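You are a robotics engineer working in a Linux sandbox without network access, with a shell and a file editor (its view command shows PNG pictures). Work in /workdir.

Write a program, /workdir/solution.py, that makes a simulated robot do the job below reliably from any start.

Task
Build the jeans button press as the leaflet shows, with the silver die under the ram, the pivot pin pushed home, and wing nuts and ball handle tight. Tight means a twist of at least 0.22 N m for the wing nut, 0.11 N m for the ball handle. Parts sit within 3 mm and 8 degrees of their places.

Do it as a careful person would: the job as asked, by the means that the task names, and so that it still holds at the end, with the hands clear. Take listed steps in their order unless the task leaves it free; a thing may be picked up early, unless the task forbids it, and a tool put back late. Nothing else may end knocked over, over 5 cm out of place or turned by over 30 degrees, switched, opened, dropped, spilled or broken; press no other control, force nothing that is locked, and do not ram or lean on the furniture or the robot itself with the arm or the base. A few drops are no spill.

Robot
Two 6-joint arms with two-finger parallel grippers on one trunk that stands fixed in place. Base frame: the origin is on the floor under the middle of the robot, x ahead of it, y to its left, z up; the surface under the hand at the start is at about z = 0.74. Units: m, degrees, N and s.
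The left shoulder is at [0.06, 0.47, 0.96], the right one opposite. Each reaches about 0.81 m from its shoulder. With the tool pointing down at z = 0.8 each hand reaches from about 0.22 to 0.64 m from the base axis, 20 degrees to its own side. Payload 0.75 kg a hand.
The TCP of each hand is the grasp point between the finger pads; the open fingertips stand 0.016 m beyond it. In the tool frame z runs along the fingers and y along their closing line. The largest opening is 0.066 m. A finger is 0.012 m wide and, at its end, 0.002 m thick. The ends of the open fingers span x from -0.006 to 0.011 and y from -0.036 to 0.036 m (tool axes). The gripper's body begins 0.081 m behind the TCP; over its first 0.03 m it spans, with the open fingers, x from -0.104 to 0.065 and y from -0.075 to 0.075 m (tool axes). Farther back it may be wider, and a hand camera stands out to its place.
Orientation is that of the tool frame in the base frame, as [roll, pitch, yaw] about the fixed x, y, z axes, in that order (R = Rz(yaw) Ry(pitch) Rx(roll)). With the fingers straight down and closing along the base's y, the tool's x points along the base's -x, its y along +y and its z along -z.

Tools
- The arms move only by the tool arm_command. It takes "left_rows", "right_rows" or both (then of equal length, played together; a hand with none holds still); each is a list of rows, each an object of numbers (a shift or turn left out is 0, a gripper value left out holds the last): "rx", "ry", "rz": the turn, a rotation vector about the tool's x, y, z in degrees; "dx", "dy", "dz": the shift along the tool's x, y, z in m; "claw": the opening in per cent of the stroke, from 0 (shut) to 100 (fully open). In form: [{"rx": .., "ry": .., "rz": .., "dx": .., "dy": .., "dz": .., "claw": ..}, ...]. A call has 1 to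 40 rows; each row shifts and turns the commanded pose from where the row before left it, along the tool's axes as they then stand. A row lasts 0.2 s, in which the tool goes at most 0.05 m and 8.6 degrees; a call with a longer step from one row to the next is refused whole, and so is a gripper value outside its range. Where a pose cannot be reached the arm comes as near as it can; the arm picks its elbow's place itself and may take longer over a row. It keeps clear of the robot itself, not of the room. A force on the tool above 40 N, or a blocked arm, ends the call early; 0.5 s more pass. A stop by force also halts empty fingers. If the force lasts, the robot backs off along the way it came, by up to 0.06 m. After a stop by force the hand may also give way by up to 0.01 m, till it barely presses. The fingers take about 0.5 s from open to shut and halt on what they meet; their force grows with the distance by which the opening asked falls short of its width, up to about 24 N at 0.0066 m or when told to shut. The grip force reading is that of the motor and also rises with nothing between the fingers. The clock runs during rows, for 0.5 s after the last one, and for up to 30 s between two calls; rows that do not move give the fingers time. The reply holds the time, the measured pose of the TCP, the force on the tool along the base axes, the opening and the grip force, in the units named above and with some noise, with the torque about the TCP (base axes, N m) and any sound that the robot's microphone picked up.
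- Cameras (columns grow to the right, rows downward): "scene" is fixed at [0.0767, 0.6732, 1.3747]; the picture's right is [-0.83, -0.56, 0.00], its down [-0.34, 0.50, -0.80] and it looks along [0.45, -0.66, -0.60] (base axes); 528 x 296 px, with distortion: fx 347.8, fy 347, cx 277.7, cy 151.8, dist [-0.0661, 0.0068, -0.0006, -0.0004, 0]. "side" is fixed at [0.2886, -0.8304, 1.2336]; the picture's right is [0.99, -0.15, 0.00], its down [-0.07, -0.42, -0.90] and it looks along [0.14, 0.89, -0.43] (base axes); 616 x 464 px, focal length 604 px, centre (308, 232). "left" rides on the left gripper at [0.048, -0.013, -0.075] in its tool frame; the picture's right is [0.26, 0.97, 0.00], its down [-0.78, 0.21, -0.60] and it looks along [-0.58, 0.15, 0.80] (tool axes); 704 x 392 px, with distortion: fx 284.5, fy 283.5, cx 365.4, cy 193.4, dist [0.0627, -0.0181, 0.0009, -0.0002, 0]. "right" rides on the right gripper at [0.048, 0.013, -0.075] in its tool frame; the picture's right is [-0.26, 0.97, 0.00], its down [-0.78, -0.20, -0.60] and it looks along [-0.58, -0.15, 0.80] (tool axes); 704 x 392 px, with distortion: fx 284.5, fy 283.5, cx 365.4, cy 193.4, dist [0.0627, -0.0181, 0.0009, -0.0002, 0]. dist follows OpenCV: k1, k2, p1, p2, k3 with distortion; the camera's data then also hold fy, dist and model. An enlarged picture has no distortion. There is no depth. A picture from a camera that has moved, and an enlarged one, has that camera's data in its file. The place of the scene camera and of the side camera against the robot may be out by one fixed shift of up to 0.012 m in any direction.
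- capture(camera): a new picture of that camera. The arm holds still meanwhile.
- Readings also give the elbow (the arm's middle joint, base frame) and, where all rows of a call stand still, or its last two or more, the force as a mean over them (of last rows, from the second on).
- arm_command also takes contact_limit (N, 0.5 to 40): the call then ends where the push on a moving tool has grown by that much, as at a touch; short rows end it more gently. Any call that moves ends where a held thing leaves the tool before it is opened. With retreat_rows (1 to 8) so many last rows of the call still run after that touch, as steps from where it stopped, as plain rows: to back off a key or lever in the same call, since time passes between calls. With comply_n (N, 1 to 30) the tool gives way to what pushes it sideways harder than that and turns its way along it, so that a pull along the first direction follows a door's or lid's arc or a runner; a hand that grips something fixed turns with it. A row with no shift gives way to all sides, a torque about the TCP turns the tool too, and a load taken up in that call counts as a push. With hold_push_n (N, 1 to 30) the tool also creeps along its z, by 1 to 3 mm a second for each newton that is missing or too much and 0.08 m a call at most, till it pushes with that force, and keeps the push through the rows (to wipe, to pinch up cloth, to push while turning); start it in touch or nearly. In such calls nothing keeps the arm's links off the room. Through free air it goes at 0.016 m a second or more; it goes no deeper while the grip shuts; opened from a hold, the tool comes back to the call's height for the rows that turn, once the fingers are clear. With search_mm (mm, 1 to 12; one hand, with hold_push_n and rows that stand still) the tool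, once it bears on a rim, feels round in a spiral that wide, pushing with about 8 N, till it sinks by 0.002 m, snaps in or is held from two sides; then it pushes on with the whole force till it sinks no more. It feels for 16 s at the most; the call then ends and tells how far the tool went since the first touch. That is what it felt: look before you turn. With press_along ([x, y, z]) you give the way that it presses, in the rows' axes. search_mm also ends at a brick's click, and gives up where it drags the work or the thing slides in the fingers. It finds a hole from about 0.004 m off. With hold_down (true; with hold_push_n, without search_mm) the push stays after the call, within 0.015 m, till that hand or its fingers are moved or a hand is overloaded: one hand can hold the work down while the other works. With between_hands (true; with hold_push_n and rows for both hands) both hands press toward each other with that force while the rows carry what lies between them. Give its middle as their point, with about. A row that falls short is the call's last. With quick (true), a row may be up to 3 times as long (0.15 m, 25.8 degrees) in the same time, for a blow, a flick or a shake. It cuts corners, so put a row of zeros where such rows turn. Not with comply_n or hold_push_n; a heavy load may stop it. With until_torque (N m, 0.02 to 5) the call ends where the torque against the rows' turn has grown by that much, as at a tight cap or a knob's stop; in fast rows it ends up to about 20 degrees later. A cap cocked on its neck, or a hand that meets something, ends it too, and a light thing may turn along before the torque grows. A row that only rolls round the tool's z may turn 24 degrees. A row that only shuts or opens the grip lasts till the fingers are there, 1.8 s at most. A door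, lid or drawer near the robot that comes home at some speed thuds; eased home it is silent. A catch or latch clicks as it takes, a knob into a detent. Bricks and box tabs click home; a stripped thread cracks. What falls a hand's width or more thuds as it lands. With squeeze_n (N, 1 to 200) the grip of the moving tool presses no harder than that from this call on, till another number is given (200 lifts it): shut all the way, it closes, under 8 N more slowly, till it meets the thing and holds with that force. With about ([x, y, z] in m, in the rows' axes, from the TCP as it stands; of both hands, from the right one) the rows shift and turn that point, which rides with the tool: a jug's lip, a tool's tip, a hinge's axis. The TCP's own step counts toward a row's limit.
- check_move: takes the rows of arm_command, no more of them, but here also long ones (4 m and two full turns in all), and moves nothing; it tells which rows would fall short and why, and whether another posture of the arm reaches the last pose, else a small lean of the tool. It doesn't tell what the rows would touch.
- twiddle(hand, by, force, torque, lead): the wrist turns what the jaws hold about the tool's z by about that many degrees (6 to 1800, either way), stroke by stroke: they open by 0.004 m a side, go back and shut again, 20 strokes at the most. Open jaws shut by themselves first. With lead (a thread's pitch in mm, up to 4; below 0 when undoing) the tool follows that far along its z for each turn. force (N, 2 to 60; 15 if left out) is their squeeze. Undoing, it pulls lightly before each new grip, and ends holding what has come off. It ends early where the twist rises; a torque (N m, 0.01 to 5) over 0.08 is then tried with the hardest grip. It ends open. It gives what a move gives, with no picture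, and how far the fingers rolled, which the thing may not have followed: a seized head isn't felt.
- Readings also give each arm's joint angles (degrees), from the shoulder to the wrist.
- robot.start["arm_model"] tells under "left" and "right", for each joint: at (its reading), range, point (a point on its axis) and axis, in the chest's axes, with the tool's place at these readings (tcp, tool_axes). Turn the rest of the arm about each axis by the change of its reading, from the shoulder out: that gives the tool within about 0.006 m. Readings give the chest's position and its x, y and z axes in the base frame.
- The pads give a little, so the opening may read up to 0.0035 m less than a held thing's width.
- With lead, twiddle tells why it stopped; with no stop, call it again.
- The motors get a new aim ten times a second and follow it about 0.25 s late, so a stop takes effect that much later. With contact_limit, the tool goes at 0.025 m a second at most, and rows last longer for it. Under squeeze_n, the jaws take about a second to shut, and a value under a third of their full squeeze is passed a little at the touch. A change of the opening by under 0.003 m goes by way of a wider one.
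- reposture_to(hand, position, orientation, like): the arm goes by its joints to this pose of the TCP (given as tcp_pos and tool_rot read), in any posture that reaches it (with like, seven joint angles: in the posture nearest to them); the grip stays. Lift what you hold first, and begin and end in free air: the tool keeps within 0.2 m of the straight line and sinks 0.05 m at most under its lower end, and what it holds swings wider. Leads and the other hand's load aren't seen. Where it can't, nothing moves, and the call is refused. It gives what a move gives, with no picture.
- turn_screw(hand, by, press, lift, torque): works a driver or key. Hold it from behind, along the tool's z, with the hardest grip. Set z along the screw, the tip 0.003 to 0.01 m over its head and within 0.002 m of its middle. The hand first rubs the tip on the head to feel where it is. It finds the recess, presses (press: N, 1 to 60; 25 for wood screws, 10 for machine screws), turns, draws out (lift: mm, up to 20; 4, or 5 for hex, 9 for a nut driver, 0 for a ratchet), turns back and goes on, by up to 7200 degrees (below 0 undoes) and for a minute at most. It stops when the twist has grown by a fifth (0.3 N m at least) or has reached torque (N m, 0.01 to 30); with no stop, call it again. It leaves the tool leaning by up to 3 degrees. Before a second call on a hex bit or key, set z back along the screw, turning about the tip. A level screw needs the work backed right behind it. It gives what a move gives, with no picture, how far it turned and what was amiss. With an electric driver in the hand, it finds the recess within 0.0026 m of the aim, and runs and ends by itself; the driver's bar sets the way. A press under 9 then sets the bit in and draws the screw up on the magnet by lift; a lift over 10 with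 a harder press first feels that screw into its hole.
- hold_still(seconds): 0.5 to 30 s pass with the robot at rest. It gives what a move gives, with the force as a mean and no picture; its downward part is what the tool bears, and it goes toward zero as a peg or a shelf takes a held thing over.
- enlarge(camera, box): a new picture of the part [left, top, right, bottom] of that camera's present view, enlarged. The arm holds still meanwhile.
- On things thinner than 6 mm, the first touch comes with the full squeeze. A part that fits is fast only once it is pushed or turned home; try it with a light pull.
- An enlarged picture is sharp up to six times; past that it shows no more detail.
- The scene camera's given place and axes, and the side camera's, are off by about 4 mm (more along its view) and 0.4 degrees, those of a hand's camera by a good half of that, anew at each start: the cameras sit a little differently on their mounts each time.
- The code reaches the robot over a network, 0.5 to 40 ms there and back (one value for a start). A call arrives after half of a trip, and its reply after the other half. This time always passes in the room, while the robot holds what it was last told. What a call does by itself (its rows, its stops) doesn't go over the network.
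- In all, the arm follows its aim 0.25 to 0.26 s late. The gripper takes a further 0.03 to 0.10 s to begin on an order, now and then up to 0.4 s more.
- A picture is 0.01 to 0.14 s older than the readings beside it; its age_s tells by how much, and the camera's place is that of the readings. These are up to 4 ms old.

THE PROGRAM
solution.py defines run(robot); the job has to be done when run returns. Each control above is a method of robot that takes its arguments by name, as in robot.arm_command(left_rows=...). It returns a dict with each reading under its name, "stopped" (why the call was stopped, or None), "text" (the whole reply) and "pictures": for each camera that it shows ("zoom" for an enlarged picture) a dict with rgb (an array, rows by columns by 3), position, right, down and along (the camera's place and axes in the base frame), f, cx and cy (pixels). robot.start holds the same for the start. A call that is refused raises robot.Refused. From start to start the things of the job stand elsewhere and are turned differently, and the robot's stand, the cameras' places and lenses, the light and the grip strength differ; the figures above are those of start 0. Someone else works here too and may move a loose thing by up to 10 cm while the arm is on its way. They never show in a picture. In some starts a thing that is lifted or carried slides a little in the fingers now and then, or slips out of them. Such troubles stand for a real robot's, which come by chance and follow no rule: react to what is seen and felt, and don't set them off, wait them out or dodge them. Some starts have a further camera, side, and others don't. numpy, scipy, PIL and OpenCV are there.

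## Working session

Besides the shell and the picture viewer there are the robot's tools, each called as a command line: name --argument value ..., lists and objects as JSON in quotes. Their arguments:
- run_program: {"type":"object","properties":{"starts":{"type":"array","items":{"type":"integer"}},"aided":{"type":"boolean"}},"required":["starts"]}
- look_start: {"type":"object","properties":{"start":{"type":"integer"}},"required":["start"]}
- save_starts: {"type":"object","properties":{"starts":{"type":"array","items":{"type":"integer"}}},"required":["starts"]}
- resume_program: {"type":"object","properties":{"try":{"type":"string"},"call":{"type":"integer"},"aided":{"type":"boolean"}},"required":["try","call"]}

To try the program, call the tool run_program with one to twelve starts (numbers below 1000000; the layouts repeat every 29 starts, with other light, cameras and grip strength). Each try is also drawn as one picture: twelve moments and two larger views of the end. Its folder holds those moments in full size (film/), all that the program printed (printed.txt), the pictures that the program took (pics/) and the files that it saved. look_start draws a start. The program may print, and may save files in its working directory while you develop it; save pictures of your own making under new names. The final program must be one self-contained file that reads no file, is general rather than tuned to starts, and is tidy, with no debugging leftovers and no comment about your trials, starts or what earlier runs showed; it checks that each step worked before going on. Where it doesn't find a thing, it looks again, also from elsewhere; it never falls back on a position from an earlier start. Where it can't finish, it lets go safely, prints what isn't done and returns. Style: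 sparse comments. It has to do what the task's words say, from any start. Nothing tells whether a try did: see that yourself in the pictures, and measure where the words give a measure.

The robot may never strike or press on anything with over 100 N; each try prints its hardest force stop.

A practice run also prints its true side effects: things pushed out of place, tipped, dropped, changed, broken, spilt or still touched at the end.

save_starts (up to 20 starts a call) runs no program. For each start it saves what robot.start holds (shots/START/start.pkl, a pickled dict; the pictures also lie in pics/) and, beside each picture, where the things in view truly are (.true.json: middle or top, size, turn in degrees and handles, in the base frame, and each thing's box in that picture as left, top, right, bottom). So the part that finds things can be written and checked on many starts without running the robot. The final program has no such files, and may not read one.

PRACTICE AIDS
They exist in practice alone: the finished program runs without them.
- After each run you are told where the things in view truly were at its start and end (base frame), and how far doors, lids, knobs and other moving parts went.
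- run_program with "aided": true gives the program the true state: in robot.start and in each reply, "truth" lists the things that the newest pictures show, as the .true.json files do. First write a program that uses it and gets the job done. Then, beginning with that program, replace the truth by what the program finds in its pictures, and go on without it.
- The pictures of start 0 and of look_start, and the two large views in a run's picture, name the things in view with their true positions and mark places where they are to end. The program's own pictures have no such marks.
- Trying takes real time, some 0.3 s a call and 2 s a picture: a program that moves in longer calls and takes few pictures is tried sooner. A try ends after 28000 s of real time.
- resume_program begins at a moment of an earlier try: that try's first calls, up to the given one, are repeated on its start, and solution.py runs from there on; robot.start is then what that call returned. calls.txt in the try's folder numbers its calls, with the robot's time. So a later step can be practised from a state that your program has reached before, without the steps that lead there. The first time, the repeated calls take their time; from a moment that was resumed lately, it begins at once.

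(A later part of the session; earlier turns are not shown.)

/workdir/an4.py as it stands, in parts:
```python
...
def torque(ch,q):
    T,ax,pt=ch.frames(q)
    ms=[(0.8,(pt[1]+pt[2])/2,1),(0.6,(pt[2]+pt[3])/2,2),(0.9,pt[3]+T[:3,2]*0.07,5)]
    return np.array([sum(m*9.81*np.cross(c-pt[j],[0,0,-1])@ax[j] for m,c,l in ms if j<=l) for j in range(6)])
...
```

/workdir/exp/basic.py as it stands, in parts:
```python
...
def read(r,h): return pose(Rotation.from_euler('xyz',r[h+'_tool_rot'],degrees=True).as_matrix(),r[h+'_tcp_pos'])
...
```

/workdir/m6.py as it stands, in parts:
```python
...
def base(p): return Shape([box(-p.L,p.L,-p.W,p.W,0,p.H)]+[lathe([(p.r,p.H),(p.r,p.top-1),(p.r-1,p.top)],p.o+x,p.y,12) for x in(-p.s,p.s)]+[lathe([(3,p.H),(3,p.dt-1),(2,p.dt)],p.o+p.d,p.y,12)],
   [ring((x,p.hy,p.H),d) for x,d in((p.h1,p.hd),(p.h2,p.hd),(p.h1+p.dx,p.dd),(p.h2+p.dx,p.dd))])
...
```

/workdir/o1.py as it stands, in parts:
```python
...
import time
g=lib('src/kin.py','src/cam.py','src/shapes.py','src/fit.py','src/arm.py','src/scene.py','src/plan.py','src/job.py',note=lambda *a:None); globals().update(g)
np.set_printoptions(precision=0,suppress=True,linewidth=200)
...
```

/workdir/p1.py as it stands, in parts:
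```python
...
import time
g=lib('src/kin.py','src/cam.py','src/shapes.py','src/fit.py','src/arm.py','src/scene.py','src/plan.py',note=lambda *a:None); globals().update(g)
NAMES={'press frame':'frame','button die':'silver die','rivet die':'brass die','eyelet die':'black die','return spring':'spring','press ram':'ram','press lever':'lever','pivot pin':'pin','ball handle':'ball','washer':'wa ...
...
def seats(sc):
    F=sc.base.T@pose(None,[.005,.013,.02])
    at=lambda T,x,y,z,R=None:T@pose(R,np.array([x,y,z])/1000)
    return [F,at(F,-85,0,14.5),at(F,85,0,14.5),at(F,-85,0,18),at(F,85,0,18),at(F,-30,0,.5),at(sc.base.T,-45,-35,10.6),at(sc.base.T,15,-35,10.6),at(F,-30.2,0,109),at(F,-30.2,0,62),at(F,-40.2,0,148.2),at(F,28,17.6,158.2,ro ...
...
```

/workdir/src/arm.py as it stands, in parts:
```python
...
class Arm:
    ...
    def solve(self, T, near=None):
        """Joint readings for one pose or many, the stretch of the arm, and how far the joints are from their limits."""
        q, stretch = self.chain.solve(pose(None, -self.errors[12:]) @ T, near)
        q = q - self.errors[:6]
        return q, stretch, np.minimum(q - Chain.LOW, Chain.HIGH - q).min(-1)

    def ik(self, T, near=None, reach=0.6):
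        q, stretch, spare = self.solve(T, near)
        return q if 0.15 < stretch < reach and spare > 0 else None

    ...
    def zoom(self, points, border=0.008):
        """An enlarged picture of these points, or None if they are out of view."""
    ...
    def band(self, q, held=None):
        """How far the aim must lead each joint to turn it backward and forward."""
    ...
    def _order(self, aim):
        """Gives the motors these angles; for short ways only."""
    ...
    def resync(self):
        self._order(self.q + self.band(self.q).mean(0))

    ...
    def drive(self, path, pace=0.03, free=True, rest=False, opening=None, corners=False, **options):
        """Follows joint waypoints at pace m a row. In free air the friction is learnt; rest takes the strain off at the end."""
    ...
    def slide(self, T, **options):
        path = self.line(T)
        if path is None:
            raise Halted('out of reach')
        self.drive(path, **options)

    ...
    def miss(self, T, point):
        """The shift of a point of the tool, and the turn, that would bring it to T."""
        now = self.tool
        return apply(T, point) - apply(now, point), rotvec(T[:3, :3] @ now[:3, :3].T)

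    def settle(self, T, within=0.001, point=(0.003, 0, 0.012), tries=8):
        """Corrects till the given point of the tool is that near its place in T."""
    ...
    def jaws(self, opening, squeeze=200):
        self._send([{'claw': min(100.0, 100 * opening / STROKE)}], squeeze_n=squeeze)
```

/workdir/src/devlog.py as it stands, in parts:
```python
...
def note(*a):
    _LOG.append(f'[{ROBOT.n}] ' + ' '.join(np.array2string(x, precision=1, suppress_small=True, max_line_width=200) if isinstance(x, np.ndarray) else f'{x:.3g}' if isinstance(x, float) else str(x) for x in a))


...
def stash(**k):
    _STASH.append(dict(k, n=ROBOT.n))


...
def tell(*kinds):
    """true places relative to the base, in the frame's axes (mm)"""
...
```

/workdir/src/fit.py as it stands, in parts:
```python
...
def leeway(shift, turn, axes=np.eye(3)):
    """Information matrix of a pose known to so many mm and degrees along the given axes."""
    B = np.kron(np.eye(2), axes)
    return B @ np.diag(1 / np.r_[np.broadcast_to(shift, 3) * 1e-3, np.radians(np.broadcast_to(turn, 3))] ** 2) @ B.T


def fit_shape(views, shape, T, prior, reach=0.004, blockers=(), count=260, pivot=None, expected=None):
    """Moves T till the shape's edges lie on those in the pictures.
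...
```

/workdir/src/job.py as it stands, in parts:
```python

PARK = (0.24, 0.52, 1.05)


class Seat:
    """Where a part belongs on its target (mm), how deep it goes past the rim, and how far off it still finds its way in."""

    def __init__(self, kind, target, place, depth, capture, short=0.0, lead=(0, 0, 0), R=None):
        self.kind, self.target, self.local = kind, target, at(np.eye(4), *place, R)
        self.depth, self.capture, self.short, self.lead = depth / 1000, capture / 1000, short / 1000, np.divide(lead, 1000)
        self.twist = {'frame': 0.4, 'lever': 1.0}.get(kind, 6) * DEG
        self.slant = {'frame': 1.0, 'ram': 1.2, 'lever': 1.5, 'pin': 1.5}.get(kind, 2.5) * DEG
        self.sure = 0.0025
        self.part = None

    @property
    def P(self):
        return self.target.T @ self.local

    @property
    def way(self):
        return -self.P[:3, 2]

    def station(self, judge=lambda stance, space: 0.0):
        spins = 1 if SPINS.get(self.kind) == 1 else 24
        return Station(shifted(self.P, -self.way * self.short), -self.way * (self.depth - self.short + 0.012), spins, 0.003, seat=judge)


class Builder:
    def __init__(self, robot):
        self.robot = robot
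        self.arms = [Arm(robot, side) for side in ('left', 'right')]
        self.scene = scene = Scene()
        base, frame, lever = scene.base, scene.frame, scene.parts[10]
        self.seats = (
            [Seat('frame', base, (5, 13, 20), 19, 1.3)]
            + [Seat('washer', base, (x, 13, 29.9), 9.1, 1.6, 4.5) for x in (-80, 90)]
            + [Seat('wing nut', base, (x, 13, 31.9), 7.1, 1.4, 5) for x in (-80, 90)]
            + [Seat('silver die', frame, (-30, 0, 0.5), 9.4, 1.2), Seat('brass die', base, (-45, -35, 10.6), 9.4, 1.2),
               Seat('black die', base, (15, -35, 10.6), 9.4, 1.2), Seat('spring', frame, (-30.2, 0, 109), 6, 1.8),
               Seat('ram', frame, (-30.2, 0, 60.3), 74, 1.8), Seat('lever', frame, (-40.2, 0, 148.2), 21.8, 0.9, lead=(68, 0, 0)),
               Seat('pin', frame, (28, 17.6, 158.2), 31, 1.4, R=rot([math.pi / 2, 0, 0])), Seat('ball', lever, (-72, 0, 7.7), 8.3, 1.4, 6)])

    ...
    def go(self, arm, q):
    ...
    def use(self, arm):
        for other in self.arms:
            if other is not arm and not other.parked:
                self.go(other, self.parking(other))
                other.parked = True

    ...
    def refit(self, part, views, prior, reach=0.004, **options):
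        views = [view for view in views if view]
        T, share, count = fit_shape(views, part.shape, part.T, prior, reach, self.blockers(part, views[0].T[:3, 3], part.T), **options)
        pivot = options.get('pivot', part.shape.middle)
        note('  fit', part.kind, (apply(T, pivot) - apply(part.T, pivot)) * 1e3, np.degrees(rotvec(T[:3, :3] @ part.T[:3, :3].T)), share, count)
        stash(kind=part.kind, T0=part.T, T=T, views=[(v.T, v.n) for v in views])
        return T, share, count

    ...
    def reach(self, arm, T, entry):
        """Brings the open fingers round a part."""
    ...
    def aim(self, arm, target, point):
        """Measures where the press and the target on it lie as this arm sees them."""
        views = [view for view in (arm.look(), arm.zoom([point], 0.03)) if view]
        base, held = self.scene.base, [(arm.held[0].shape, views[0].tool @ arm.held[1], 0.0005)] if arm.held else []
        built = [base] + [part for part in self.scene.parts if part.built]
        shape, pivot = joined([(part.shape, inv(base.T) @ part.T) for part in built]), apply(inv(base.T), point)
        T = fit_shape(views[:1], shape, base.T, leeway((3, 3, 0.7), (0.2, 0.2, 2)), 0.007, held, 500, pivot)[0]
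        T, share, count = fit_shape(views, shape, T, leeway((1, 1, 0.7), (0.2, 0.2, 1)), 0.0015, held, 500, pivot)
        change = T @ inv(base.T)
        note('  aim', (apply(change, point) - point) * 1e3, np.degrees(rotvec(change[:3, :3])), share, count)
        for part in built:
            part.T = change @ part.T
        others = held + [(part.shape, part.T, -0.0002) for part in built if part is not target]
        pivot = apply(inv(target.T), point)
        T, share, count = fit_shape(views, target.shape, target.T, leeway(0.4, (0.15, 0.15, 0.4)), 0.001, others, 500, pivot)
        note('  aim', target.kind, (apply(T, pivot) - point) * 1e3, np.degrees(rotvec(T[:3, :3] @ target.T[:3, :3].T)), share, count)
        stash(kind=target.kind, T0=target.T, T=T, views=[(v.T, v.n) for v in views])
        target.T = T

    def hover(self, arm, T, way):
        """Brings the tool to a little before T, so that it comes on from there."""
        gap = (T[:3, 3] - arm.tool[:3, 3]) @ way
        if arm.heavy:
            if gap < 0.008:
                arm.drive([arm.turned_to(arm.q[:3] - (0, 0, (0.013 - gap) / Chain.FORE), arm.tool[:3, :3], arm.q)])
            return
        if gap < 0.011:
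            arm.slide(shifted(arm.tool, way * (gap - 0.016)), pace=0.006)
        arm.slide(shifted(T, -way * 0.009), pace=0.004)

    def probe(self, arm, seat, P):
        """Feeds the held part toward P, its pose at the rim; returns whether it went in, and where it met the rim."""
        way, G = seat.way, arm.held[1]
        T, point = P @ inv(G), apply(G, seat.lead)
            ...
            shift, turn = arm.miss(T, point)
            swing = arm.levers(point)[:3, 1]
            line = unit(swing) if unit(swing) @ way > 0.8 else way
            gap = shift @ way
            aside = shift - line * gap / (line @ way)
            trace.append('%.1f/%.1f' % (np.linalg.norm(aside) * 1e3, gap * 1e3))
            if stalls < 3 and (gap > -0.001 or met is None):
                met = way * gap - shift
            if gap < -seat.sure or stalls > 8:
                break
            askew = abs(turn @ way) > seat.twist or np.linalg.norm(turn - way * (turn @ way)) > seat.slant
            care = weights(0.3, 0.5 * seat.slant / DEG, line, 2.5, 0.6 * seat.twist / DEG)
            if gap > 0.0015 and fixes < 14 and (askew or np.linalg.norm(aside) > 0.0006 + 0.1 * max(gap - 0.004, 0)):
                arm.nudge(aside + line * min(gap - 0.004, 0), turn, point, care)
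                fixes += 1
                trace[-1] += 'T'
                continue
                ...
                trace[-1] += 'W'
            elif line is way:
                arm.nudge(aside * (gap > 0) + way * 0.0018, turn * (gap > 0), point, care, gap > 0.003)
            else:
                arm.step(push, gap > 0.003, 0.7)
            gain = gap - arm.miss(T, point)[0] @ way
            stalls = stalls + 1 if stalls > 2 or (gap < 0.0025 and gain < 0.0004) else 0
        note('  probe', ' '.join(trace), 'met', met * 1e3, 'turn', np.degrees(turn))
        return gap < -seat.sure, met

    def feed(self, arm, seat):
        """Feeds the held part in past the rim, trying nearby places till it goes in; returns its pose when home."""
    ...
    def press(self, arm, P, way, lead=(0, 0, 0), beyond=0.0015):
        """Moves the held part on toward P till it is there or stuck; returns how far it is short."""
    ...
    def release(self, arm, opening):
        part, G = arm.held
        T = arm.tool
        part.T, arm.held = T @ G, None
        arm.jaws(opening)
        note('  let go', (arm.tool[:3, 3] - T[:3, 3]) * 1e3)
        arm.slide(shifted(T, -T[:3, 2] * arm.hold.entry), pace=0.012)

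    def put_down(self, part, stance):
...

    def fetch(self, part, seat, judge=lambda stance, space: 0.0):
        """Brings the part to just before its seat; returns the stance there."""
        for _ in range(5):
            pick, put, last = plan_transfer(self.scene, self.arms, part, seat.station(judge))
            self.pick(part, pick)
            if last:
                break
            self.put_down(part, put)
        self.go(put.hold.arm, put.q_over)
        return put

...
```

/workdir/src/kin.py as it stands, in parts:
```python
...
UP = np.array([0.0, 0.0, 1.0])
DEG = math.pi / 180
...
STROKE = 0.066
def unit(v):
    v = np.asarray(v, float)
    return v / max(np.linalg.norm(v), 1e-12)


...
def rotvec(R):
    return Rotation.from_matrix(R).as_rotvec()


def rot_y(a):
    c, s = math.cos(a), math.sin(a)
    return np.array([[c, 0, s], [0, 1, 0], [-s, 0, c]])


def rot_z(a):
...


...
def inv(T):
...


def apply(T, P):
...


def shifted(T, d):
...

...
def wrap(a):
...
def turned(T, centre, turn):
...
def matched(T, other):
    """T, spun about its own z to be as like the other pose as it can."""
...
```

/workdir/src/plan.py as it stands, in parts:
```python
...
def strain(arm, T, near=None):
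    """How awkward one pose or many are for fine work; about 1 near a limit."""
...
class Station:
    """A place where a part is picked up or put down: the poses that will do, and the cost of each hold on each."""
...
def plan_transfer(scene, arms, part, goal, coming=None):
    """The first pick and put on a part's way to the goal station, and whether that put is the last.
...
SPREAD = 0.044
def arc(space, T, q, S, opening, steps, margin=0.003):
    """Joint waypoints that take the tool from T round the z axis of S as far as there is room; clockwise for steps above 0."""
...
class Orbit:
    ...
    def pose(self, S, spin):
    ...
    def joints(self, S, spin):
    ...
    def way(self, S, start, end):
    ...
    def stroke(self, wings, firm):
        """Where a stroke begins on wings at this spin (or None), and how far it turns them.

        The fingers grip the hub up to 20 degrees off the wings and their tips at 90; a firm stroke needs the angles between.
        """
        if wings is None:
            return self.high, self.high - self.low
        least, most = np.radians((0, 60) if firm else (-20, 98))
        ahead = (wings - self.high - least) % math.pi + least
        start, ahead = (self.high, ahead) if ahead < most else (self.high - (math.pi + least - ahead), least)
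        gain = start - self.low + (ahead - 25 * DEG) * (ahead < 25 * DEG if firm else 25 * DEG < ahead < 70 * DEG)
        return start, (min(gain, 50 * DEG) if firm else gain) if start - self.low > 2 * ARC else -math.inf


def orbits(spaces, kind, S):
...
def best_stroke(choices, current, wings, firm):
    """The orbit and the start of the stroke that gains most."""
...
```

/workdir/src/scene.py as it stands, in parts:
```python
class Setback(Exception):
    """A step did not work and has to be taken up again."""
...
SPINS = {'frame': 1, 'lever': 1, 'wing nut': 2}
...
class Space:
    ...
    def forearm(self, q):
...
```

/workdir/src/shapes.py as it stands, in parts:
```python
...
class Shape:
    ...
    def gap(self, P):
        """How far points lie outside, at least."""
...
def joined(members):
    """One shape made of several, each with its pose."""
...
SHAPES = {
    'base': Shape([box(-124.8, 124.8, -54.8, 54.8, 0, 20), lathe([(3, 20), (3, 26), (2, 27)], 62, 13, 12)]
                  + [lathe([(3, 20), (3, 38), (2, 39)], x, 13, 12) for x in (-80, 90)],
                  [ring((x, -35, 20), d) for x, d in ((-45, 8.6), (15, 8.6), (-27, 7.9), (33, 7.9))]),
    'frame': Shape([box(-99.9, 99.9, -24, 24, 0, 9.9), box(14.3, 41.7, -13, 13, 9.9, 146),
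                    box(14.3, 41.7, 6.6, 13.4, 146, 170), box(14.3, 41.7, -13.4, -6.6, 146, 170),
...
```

```bash
cd /workdir && python - <<'E'
s=open('src/plan.py').read()
s=s.replace("np.radians((0, 60) if firm else (-20, 98))","np.radians((0, 76) if firm else (-20, 98))")
s+='''

def plan_pinch(spaces, frame, short):
    """An arm and a pose, in the frame's axes, whose fingers span the pin's head and the far cheek beside the pin's tip."""
    options = []
    for space, pitch, flip in itertools.product(spaces, range(-90, 91, 10), (1, -1)):
        out = rot_y(pitch * DEG) @ UP
        y = unit(5 * out + (0, 46, 0)) * flip
        z = -unit(out - y * (out @ y))
        R = np.column_stack([np.cross(y, z), y, z])
        local = pose(R, ((28, -9.5 - 250 * short, 158.2) + 3.5 * out - R @ (3.2, 0, 16.5)) / 1000)
        T = frame @ local
        q = space.arm.ik(shifted(T, -T[:3, 2] * 0.04), space.arm.solve(T)[0])
        if q is not None and min(space.gap(T, STROKE), space.forearm(q)) > 0.001:
            options.append((float(strain(space.arm, T)), space.arm, local, q))
    if min([math.inf] + [option[0] for option in options]) == math.inf:
        raise Setback('no way to push the pin')
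    return min(options, key=lambda option: option[0])[1:]
'''
open('src/plan.py','w').write(s)

s=open('src/job.py').read()
s=s.replace("PARK = (0.24, 0.52, 1.05)\n","PARK = (0.24, 0.52, 1.05)\nTIGHT = {'wing nut': 0.22, 'ball': 0.11}\nLOOSE = ('lever', 'pin', 'ball')\n")
s=s.replace("        self.sure = 0.0025\n        self.part = None\n","")
s=s.replace('''    def station(self, judge=lambda stance, space: 0.0):
        spins = 1 if SPINS.get(self.kind) == 1 else 24
        return Station(shifted(self.P, -self.way * self.short), -self.way * (self.depth - self.short + 0.012), spins, 0.003, seat=judge)
''','''    def judge(self, stance, space):
        """What it costs that a threaded part cannot be turned far from this stance."""
        return 0.3 * (10 - len(arc(space, stance.T, stance.q, self.P, stance.opening, 10))) if self.kind in TIGHT else 0.0

    def station(self):
        spins = 1 if SPINS.get(self.kind) == 1 else 24
        return Station(shifted(self.P, -self.way * self.short), -self.way * (self.depth - self.short + 0.012), spins, 0.003, seat=self.judge)
''')
s=s.replace("Seat('pin', frame, (28, 17.6, 158.2), 31, 1.4, R=","Seat('pin', frame, (28, 17.6, 158.2), 31, 1.4, 7, R=")
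s=s.replace("Seat('wing nut', base, (x, 13, 31.9), 7.1, 1.4, 5)","Seat('wing nut', base, (x, 13, 31.9), 7.1, 1.4, 5.5)")
s=s.replace("Seat('ball', lever, (-72, 0, 7.7), 8.3, 1.4, 6)","Seat('ball', lever, (-72, 0, 7.7), 8.3, 1.4, 6.7)")
s=s.replace("Seat('ram', frame, (-30.2, 0, 60.3), 74, 1.8)","Seat('ram', frame, (-30.2, 0, 62), 73, 1.8)")
# aim
a=s.index("        built = [base] + [part for part in self.scene.parts if part.built]"); b=s.index("    def hover")
s=s[:a]+'''        built = [base] + [part for part in self.scene.parts if part.built]
        shape = joined([(part.shape, inv(base.T) @ part.T) for part in built if part.kind not in LOOSE and part.kind != 'wing nut'])
        pivot, held = apply(inv(base.T), point), held + [(part.shape, part.T, 0.001) for part in built if part.kind in LOOSE and part is not target]
        T = fit_shape(views[:1], shape, base.T, leeway((3, 3, 0.7), (0.2, 0.2, 2)), 0.007, held, 500, pivot)[0]
        T, share, count = fit_shape(views, shape, T, leeway((1, 1, 0.7), (0.2, 0.2, 1)), 0.0015, held, 500, pivot)
        change = T @ inv(base.T)
        note('  aim', (apply(change, point) - point) * 1e3, np.degrees(rotvec(change[:3, :3])), share, count)
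        for part in built:
            part.T = change @ part.T
        others = held + [(part.shape, part.T, -0.0002) for part in built if part is not target and part.kind not in LOOSE]
        pivot = apply(inv(target.T), point)
        if target.kind in LOOSE:
            T, share, count = self.fit_lever(views, others)
        else:
            T, share, count = fit_shape(views, target.shape, target.T, leeway(0.4, (0.15, 0.15, 0.4)), 0.001, others, 500, pivot)
        note('  aim', target.kind, (apply(T, pivot) - point) * 1e3, np.degrees(rotvec(T[:3, :3] @ target.T[:3, :3].T)), share, count)
        stash(kind=target.kind, T0=target.T, T=T, views=[(v.T, v.n) for v in views])
        target.T = T

    def fit_lever(self, views, blockers):
        """The lever's pose in the fork, where it has some play."""
        P, fits = self.seats[10].P, []
        prior, hole = leeway((1.5, 0.5, 1), (1, 1.5, 1.5), P[:3, :3]), self.seats[10].lead + (0, 0, 0.01)
        for yaw, pitch in itertools.product((0, -1.7, 1.7), (0, -1.5, 1.5)):
            start = turned(P, apply(P, hole), P[:3, :3] @ np.radians([0, pitch, yaw]))
            fits.append(fit_shape(views, SHAPES['lever'], start, prior, 0.002, blockers, 400, hole, P))
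        return max(fits, key=lambda fit: fit[1])

'''+s[b:]
s=s.replace("if gap < -seat.sure or stalls > 8:","if gap < -0.0025 or stalls > 8:")
s=s.replace("        return gap < -seat.sure, met\n","        return gap < -0.0025 or (seat.kind in TIGHT and gap < -0.0004 and np.linalg.norm(shift - way * gap) < 0.001), met\n")
s=s[:s.index("    def fetch")]+'''    def fetch(self, part, seat):
        """Brings the part to just before its seat; returns the stance there."""
        for _ in range(5):
            pick, put, last = plan_transfer(self.scene, self.arms, part, seat.station())
            self.pick(part, pick)
            if last:
                self.go(put.hold.arm, put.q_over)
                return put
            self.put_down(part, put)
        raise Setback('no way to bring the %s to its place' % part.kind)

    def stage(self):
        """Moves parts out from where the frame will stand in the way of the hands."""
        frame, coming = self.scene.frame, apply(self.seats[0].P, SHAPES['frame'].skin)
        lying, frame.T = frame.T, self.seats[0].P
        goals = [seat.P for seat in self.seats]
        frame.T = lying
        for part, seat, P in zip(self.scene.parts[1:-1], self.seats[1:], goals[1:]):
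            move = plan_transfer(self.scene, self.arms, part, seat.station(P), coming)
            if move:
                self.pick(part, move[0])
                self.put_down(part, move[1])

    def insert(self, part, seat):
        put = self.fetch(part, seat)
        arm = put.hold.arm
        P = self.feed(arm, seat)
        if part.kind in TIGHT:
            self.start_thread(arm, P, put.opening)
        else:
            self.press(arm, shifted(P, -seat.way * seat.short), seat.way, seat.lead, 0 if seat.short else 0.0015)
        held = arm.tool @ arm.held[1]
        self.release(arm, put.opening)
        part.T = seat.P if SPINS.get(part.kind) == 1 else matched(seat.P, held)
        if part.kind in TIGHT or part.kind == 'pin':
            part.T = shifted(part.T, -seat.way * seat.short)
        view = arm.zoom(apply(part.T, part.shape.corners), 0.01)
        part.T, share, count = self.refit(part, [view], leeway(1, (1, 1, 3)), 0.003)
        part.built = True
        tell(part.kind)

    def start_thread(self, arm, P, opening):
        """Turns the held part on its stud as far as the arm can, with a light push."""
        part, G = arm.held
        now = arm.tool @ G
        S = matched(shifted(P, UP * (now[2, 3] - P[2, 3] - 0.001)), now)
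        path = arc(self.space(arm, part), S @ inv(G), arm.q, S, opening, 24)
        note('  start thread', len(path) * 6)
        if path:
            arm.drive(path, pace=0.014, free=False)

    def enter(self, part, seat, orbit, spin):
        """Brings the open fingers round a part that is on its stud."""
        arm = orbit.hold.arm
        self.use(arm)
        T = orbit.pose(self.axis(part, seat), spin)
        self.go(arm, arm.solve(shifted(T, -T[:3, 2] * 0.035), orbit.joints(self.axis(part, seat), spin))[0])
        arm.jaws(SPREAD)
        self.aim(arm, seat.target, part.centre)
        self.watch(arm, part, seat, True)
        self.reach(arm, orbit.pose(self.axis(part, seat), spin), 0.035)

    def leave(self, arm):
        arm.slide(shifted(arm.tool, -arm.tool[:3, 2] * 0.035), pace=0.012)

    def axis(self, part, seat):
        return pose(seat.P[:3, :3], part.T[:3, 3])

    def wings(self, part, seat):
        M = inv(seat.P) @ part.T
        return math.atan2(M[1, 0], M[0, 0]) if part.kind in SPINS else None

    def watch(self, arm, part, seat, anew=False):
        """Measures a part on its stud; the press is taken to have moved with it."""
        height = (part.T[:3, 3] - seat.P[:3, 3]) @ -seat.way
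        start = matched(shifted(seat.P, -seat.way * height), part.T) if anew else part.T
        view = arm.zoom(apply(start, part.shape.corners), 0.012)
        blockers, prior = self.blockers(part, view.T[:3, 3], start), leeway((2, 2, 0.7), (0.4, 0.4, 12))
        fits = [fit_shape([view], part.shape, start, prior, 0.005, blockers)]
        if fits[0][1] < 0.62 and part.kind in SPINS:
            fits += [fit_shape([view], part.shape, start @ pose(rot_z(spin * DEG)), prior, 0.005, blockers) for spin in range(15, 180, 15)]
        T, share, count = max(fits, key=lambda fit: fit[1])
        note('  watch', (T[:3, 3] - start[:3, 3]) * 1e3, 'off', (T[:3, 3] - seat.P[:3, 3]) * 1e3, 'spin', math.degrees(rotvec(T[:3, :3] @ start[:3, :3].T)[2]), share, count, len(fits))
        stash(kind=part.kind, T0=start, T=T, views=[(view.T, view.n)])
        if share < 0.3:
            raise Setback('the %s is not on its stud' % part.kind)
        part.T = matched(pose(seat.P[:3, :3], T[:3, 3]), T)

    def screw(self, part, seat):
        """Runs a part down its stud stroke by stroke, and tightens it."""
        choices = orbits([self.space(arm, part) for arm in self.arms], part.kind, seat.P)
        orbit, firm, idle = None, False, {arm: [0.08] for arm in self.arms}
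        for count in range(80):
            before, (orbit, start) = orbit, best_stroke(choices, orbit, self.wings(part, seat), firm)
            arm = orbit.hold.arm
            if orbit is not before:
                if before:
                    self.leave(before.hold.arm)
                note('orbit', arm.side, orbit.hold.pitch / DEG, orbit.hold.flip, (orbit.high - orbit.low) / DEG, orbit.price)
                self.enter(part, seat, orbit, start)
                spin, start = start, orbit.stroke(self.wings(part, seat), firm)[0]
                start = max(start, orbit.low)
            S = self.axis(part, seat)
            arm.drive(orbit.way(S, spin, start), pace=0.03)
            arm.settle(orbit.pose(S, start), 0.0013, tries=4)
            arm.jaws(0)
            width = arm.width
            if not orbit.hold.width - 0.004 < width < 0.036:
                raise Setback('missed the ' + part.kind)
            friction = np.median(idle[arm][-7:])
            goal = friction + 1.7 * TIGHT[part.kind]
            spin, twist = self.tighten(orbit, S, start, goal) if firm else self.run_down(orbit, S, start)
            note('  stroke', count, 'firm' * firm, 'from', (orbit.high - start) / DEG, 'by', (start - spin) / DEG, 'width', width * 1e3, arm.width * 1e3, 'twist %.2f' % twist, 'friction %.2f' % friction,
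                 'miss', arm.miss(orbit.pose(S, spin), (0.003, 0, 0.012))[0] * 1e3)
            arm.jaws(SPREAD)
            part.T = expected = part.T @ pose(rot_z(spin - start))
            if count % 6 == 5:
                self.aim(arm, seat.target, part.centre)
            self.watch(arm, part, seat, count % 6 == 5)
            tell(part.kind)
            if firm and twist >= goal:
                return self.leave(arm)
            behind = (rotvec(part.T[:3, :3] @ expected[:3, :3].T)[2] + 1.2) % math.pi - 1.2 if part.kind in SPINS else 0
            firm = twist > friction + 0.1 or behind > 8 * DEG
            if not firm:
                idle[arm].append(twist)
        raise Setback('the %s does not get tight' % part.kind)

    def run_down(self, orbit, S, start):
        """One quick stroke; returns the spin at which it ended and the twist there."""
        arm = orbit.hold.arm
        try:
            arm.drive(orbit.way(S, start, orbit.low), pace=0.02, free=False, until_torque=0.12)
        except Halted:
            arm.resync()
            M = inv(S) @ arm.tool @ orbit.hold.G
            return start + wrap(math.atan2(M[1, 0], M[0, 0]) - start + 1.5) - 1.5, 1.0
        return orbit.low, arm.twist

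    def tighten(self, orbit, S, spin, goal):
        """One slow stroke that ends at the twist asked for, or where the fingers begin to slip off."""
        arm, twists, width = orbit.hold.arm, [0.0], 0.0
        while spin > orbit.low and len(twists) < 30:
            before, spin = orbit.joints(S, spin), spin - 3 * DEG
            q = orbit.joints(S, spin)
            low, high = arm.band(q)
            arm._order(q + np.where(q > before, high, low))
            twists.append(arm.twist)
            width = max(width, arm.width)
            if min(twists[-2:]) >= goal or arm.width < width - 0.0007:
                break
        note('  twists', ' '.join('%.2f' % t for t in twists[1:]))
        return spin, min(twists[-2:])

    def push_home(self, pin, seat):
        """Squeezes the pin's head toward the far cheek of the fork, which puts no load on the press."""
        frame = self.scene.frame
        short = np.clip((seat.P[:3, 3] - pin.T[:3, 3]) @ seat.way, 0, 0.012)
        arm, local, q = plan_pinch([self.space(arm, pin) for arm in self.arms], frame.T, short)
        self.use(arm)
        self.go(arm, q)
        arm.jaws(STROKE)
        self.aim(arm, frame, apply(frame.T, local[:3, 3]))
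        self.reach(arm, frame.T @ local, 0.04)
        for opening in (0.054, 0.048, 0.042):
            arm.jaws(opening)
        width = arm.width
        arm.jaws(0.056)
        self.leave(arm)
        note('  pinch', width * 1e3)
        pin.T = matched(seat.P, pin.T)
        tell('pin', 'lever')
        if not 0.0445 < width < 0.0478:
            raise Setback('the pin is not home')
'''
s=s.replace('''    def station(self):
        spins = 1 if SPINS.get(self.kind) == 1 else 24
        return Station(shifted(self.P, -self.way * self.short), -self.way * (self.depth - self.short + 0.012), spins, 0.003, seat=self.judge)''','''    def station(self, P):
        spins, out = 1 if SPINS.get(self.kind) == 1 else 24, P[:3, 2]
        return Station(shifted(P, out * self.short), out * (self.depth - self.short + 0.012), spins, 0.003, seat=self.judge)''')
s=s.replace("plan_transfer(self.scene, self.arms, part, seat.station())","plan_transfer(self.scene, self.arms, part, seat.station(seat.P))")
open('src/job.py','w').write(s)
s=open('src/arm.py').read()
s=s.replace('''    @property
    def tool(self):''','''    @property
    def twist(self):
        """The torque with which the tool turns clockwise about the vertical: the mean of two ways to reckon it."""
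        along = self.told[:3, 2]
        return (self.torque[2] + self.torque @ along / along[2]) / 2

    @property
    def tool(self):''')
open('src/arm.py','w').write(s)
E
cat p1.py
```

```text
from tools import *
import time
g=lib('src/kin.py','src/cam.py','src/shapes.py','src/fit.py','src/arm.py','src/scene.py','src/plan.py',note=lambda *a:None); globals().update(g)
NAMES={'press frame':'frame','button die':'silver die','rivet die':'brass die','eyelet die':'black die','return spring':'spring','press ram':'ram','press lever':'lever','pivot pin':'pin','ball handle':'ball','washer':'washer','wing nut':'wing nut'}
def layout(s):
    start=pickle.load(open(f'shots/{s}/start.pkl','rb'))
    seen=[]
    for f in glob.glob(f'shots/{s}/**/*.true.json',recursive=True):
        d=json.load(open(f)); d=d if isinstance(d,list) else d.get('things',d)
        for t in d:
            if not any(u['name']==t['name'] and u['centre']==t['centre'] for u in seen): seen.append(t)
    sc=Scene(); b=[t for t in seen if t['name']=='press base'][0]['centre']
    sc.base.T=pose(rot_z(-np.pi/2),[b[0],b[1],BOARD_Z]); sc.board.T=sc.holders.T=pose(None,[b[0]+.003,b[1],BOARD_Z])
    for t in seen:
        k=NAMES.get(t['name'])
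        if not k: continue
        p=[p for p in sc.parts if p.kind==k and p.T is None][0]
        way=min(RESTS[k],key=lambda w:abs(max(np.abs(w))-t['tilt'])) if k!='pin' else (90,0)
        p.T=sc.rest(k,way,np.radians(t['yaw']),t['centre'])
        if k=='washer': p.T[2,3]+=.008
    for k,p in enumerate(sc.parts[1:3]):
        if p.T is None: p.T=pose(None,[b[0]-.157,b[1]+.045+.05*k,.754])
    return sc,[Arm(Fake(start),x) for x in ('left','right')]
def seats(sc):
    F=sc.base.T@pose(None,[.005,.013,.02])
    at=lambda T,x,y,z,R=None:T@pose(R,np.array([x,y,z])/1000)
    return [F,at(F,-85,0,14.5),at(F,85,0,14.5),at(F,-85,0,18),at(F,85,0,18),at(F,-30,0,.5),at(sc.base.T,-45,-35,10.6),at(sc.base.T,15,-35,10.6),at(F,-30.2,0,109),at(F,-30.2,0,62),at(F,-40.2,0,148.2),at(F,28,17.6,158.2,rot([np.pi/2,0,0])),at(F,-112.2,0,163)]
def goal(p,S):
    rise={'frame':.03,'ram':.085,'silver die':.018,'lever':.033,'pin':.04}.get(p.kind,.02)
    return Station(S,S[:3,2]*rise,1 if p.kind in('frame','lever') else 24,.003,seat=lambda *a:0)
def say(p,pick):
    h=pick.hold; sk=np.degrees(np.arccos(np.clip(pick.P[:3,2]@p.T[:3,2],-1,1))), np.degrees(angle_between(pick.P,p.T))
    return f'{h.arm.side[0]}{GRIPS[p.kind].index(h.grip)}:{round(h.pitch/DEG)}{"+" if h.flip>0 else "-"}'+(f'(sk{sk[0]:.0f},{sk[1]:.0f})' if p.kind=='lever' and sk[1]>1 else '')
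if __name__=='__main__':
  for s in map(int,sys.argv[1:]):
    sc,arms=layout(s); t=time.time(); line=[]
    if s==7: sc.parts[2].T=shifted(sc.parts[1].T,(0,-.05,0))
    for a in (1,3):
        if all(p.T is not None for p in sc.parts[a:a+2]): sc.parts[a:a+2]=sorted(sc.parts[a:a+2],key=lambda p:-p.T[1,3])
    SS=seats(sc)
    for k,(p,S) in list(enumerate(zip(sc.parts,SS)))[1:]:
        if p.T is None: continue
        r=plan_transfer(sc,arms,p,goal(p,S),np.vstack([apply(T,o.shape.skin) for o,T in list(zip(sc.parts,SS))[:k]]))
        if r: line.append('STAGE '+p.kind[:5]+':'+say(p,r[0])); p.T=r[1].P
    for p,S in zip(sc.parts,SS):
        if p.T is None: line.append(p.kind+':?'); continue
        txt=p.kind[:3]+':'
        for leg in range(4):
            try: pick,put,last=plan_transfer(sc,arms,p,goal(p,S))
            except Setback: txt+='NONE'; break
            txt+=say(p,pick)
            p.T=put.P
            if last: break
        if leg or 'NONE' in txt or 'sk' in txt: line.append(txt)
        p.T=S if p.kind not in('washer','wing nut') else shifted(S,[0,0,-.005])
    print(s,' '.join(line),round(time.time()-t,1),flush=True)
```

```bash
cd /workdir && ls && wc -l src/*.py && cat mk.sh
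```

```text
an1.py
an2.py
an3.py
an4.py
an5.py
an6.py
c1.py
c2.py
c3.py
c4.py
d1.py
d2.py
exp
exp_old
f1.py
f2.py
f3.py
j1.py
j2.py
j3.py
k1.py
k2.py
k3.py
k4.py
k5.py
k6.py
lay.py
lg.py
m2.py
m3.py
m4.py
m5.py
m6.py
m7.py
meas.py
mk.sh
mont.py
o1.py
ov.py
ov2.py
p1.py
p2.py
p3.py
pics
plot.py
rf.py
runs
shots
solution.py
src
start0
tmp
tools.py
  328 src/arm.py
  159 src/cam.py
   89 src/devlog.py
   83 src/fit.py
  478 src/job.py
  128 src/kin.py
  308 src/plan.py
  196 src/scene.py
  149 src/shapes.py
 1918 total
#!/bin/sh
# mk.sh files... : dev build
cd /workdir; cat src/kin.py src/cam.py src/shapes.py src/fit.py src/arm.py src/scene.py src/plan.py $(ls src/find.py 2>/dev/null) src/job.py src/devlog.py "$@" > solution.py && python -c "compile(open('solution.py').read(),'s','exec')"
```

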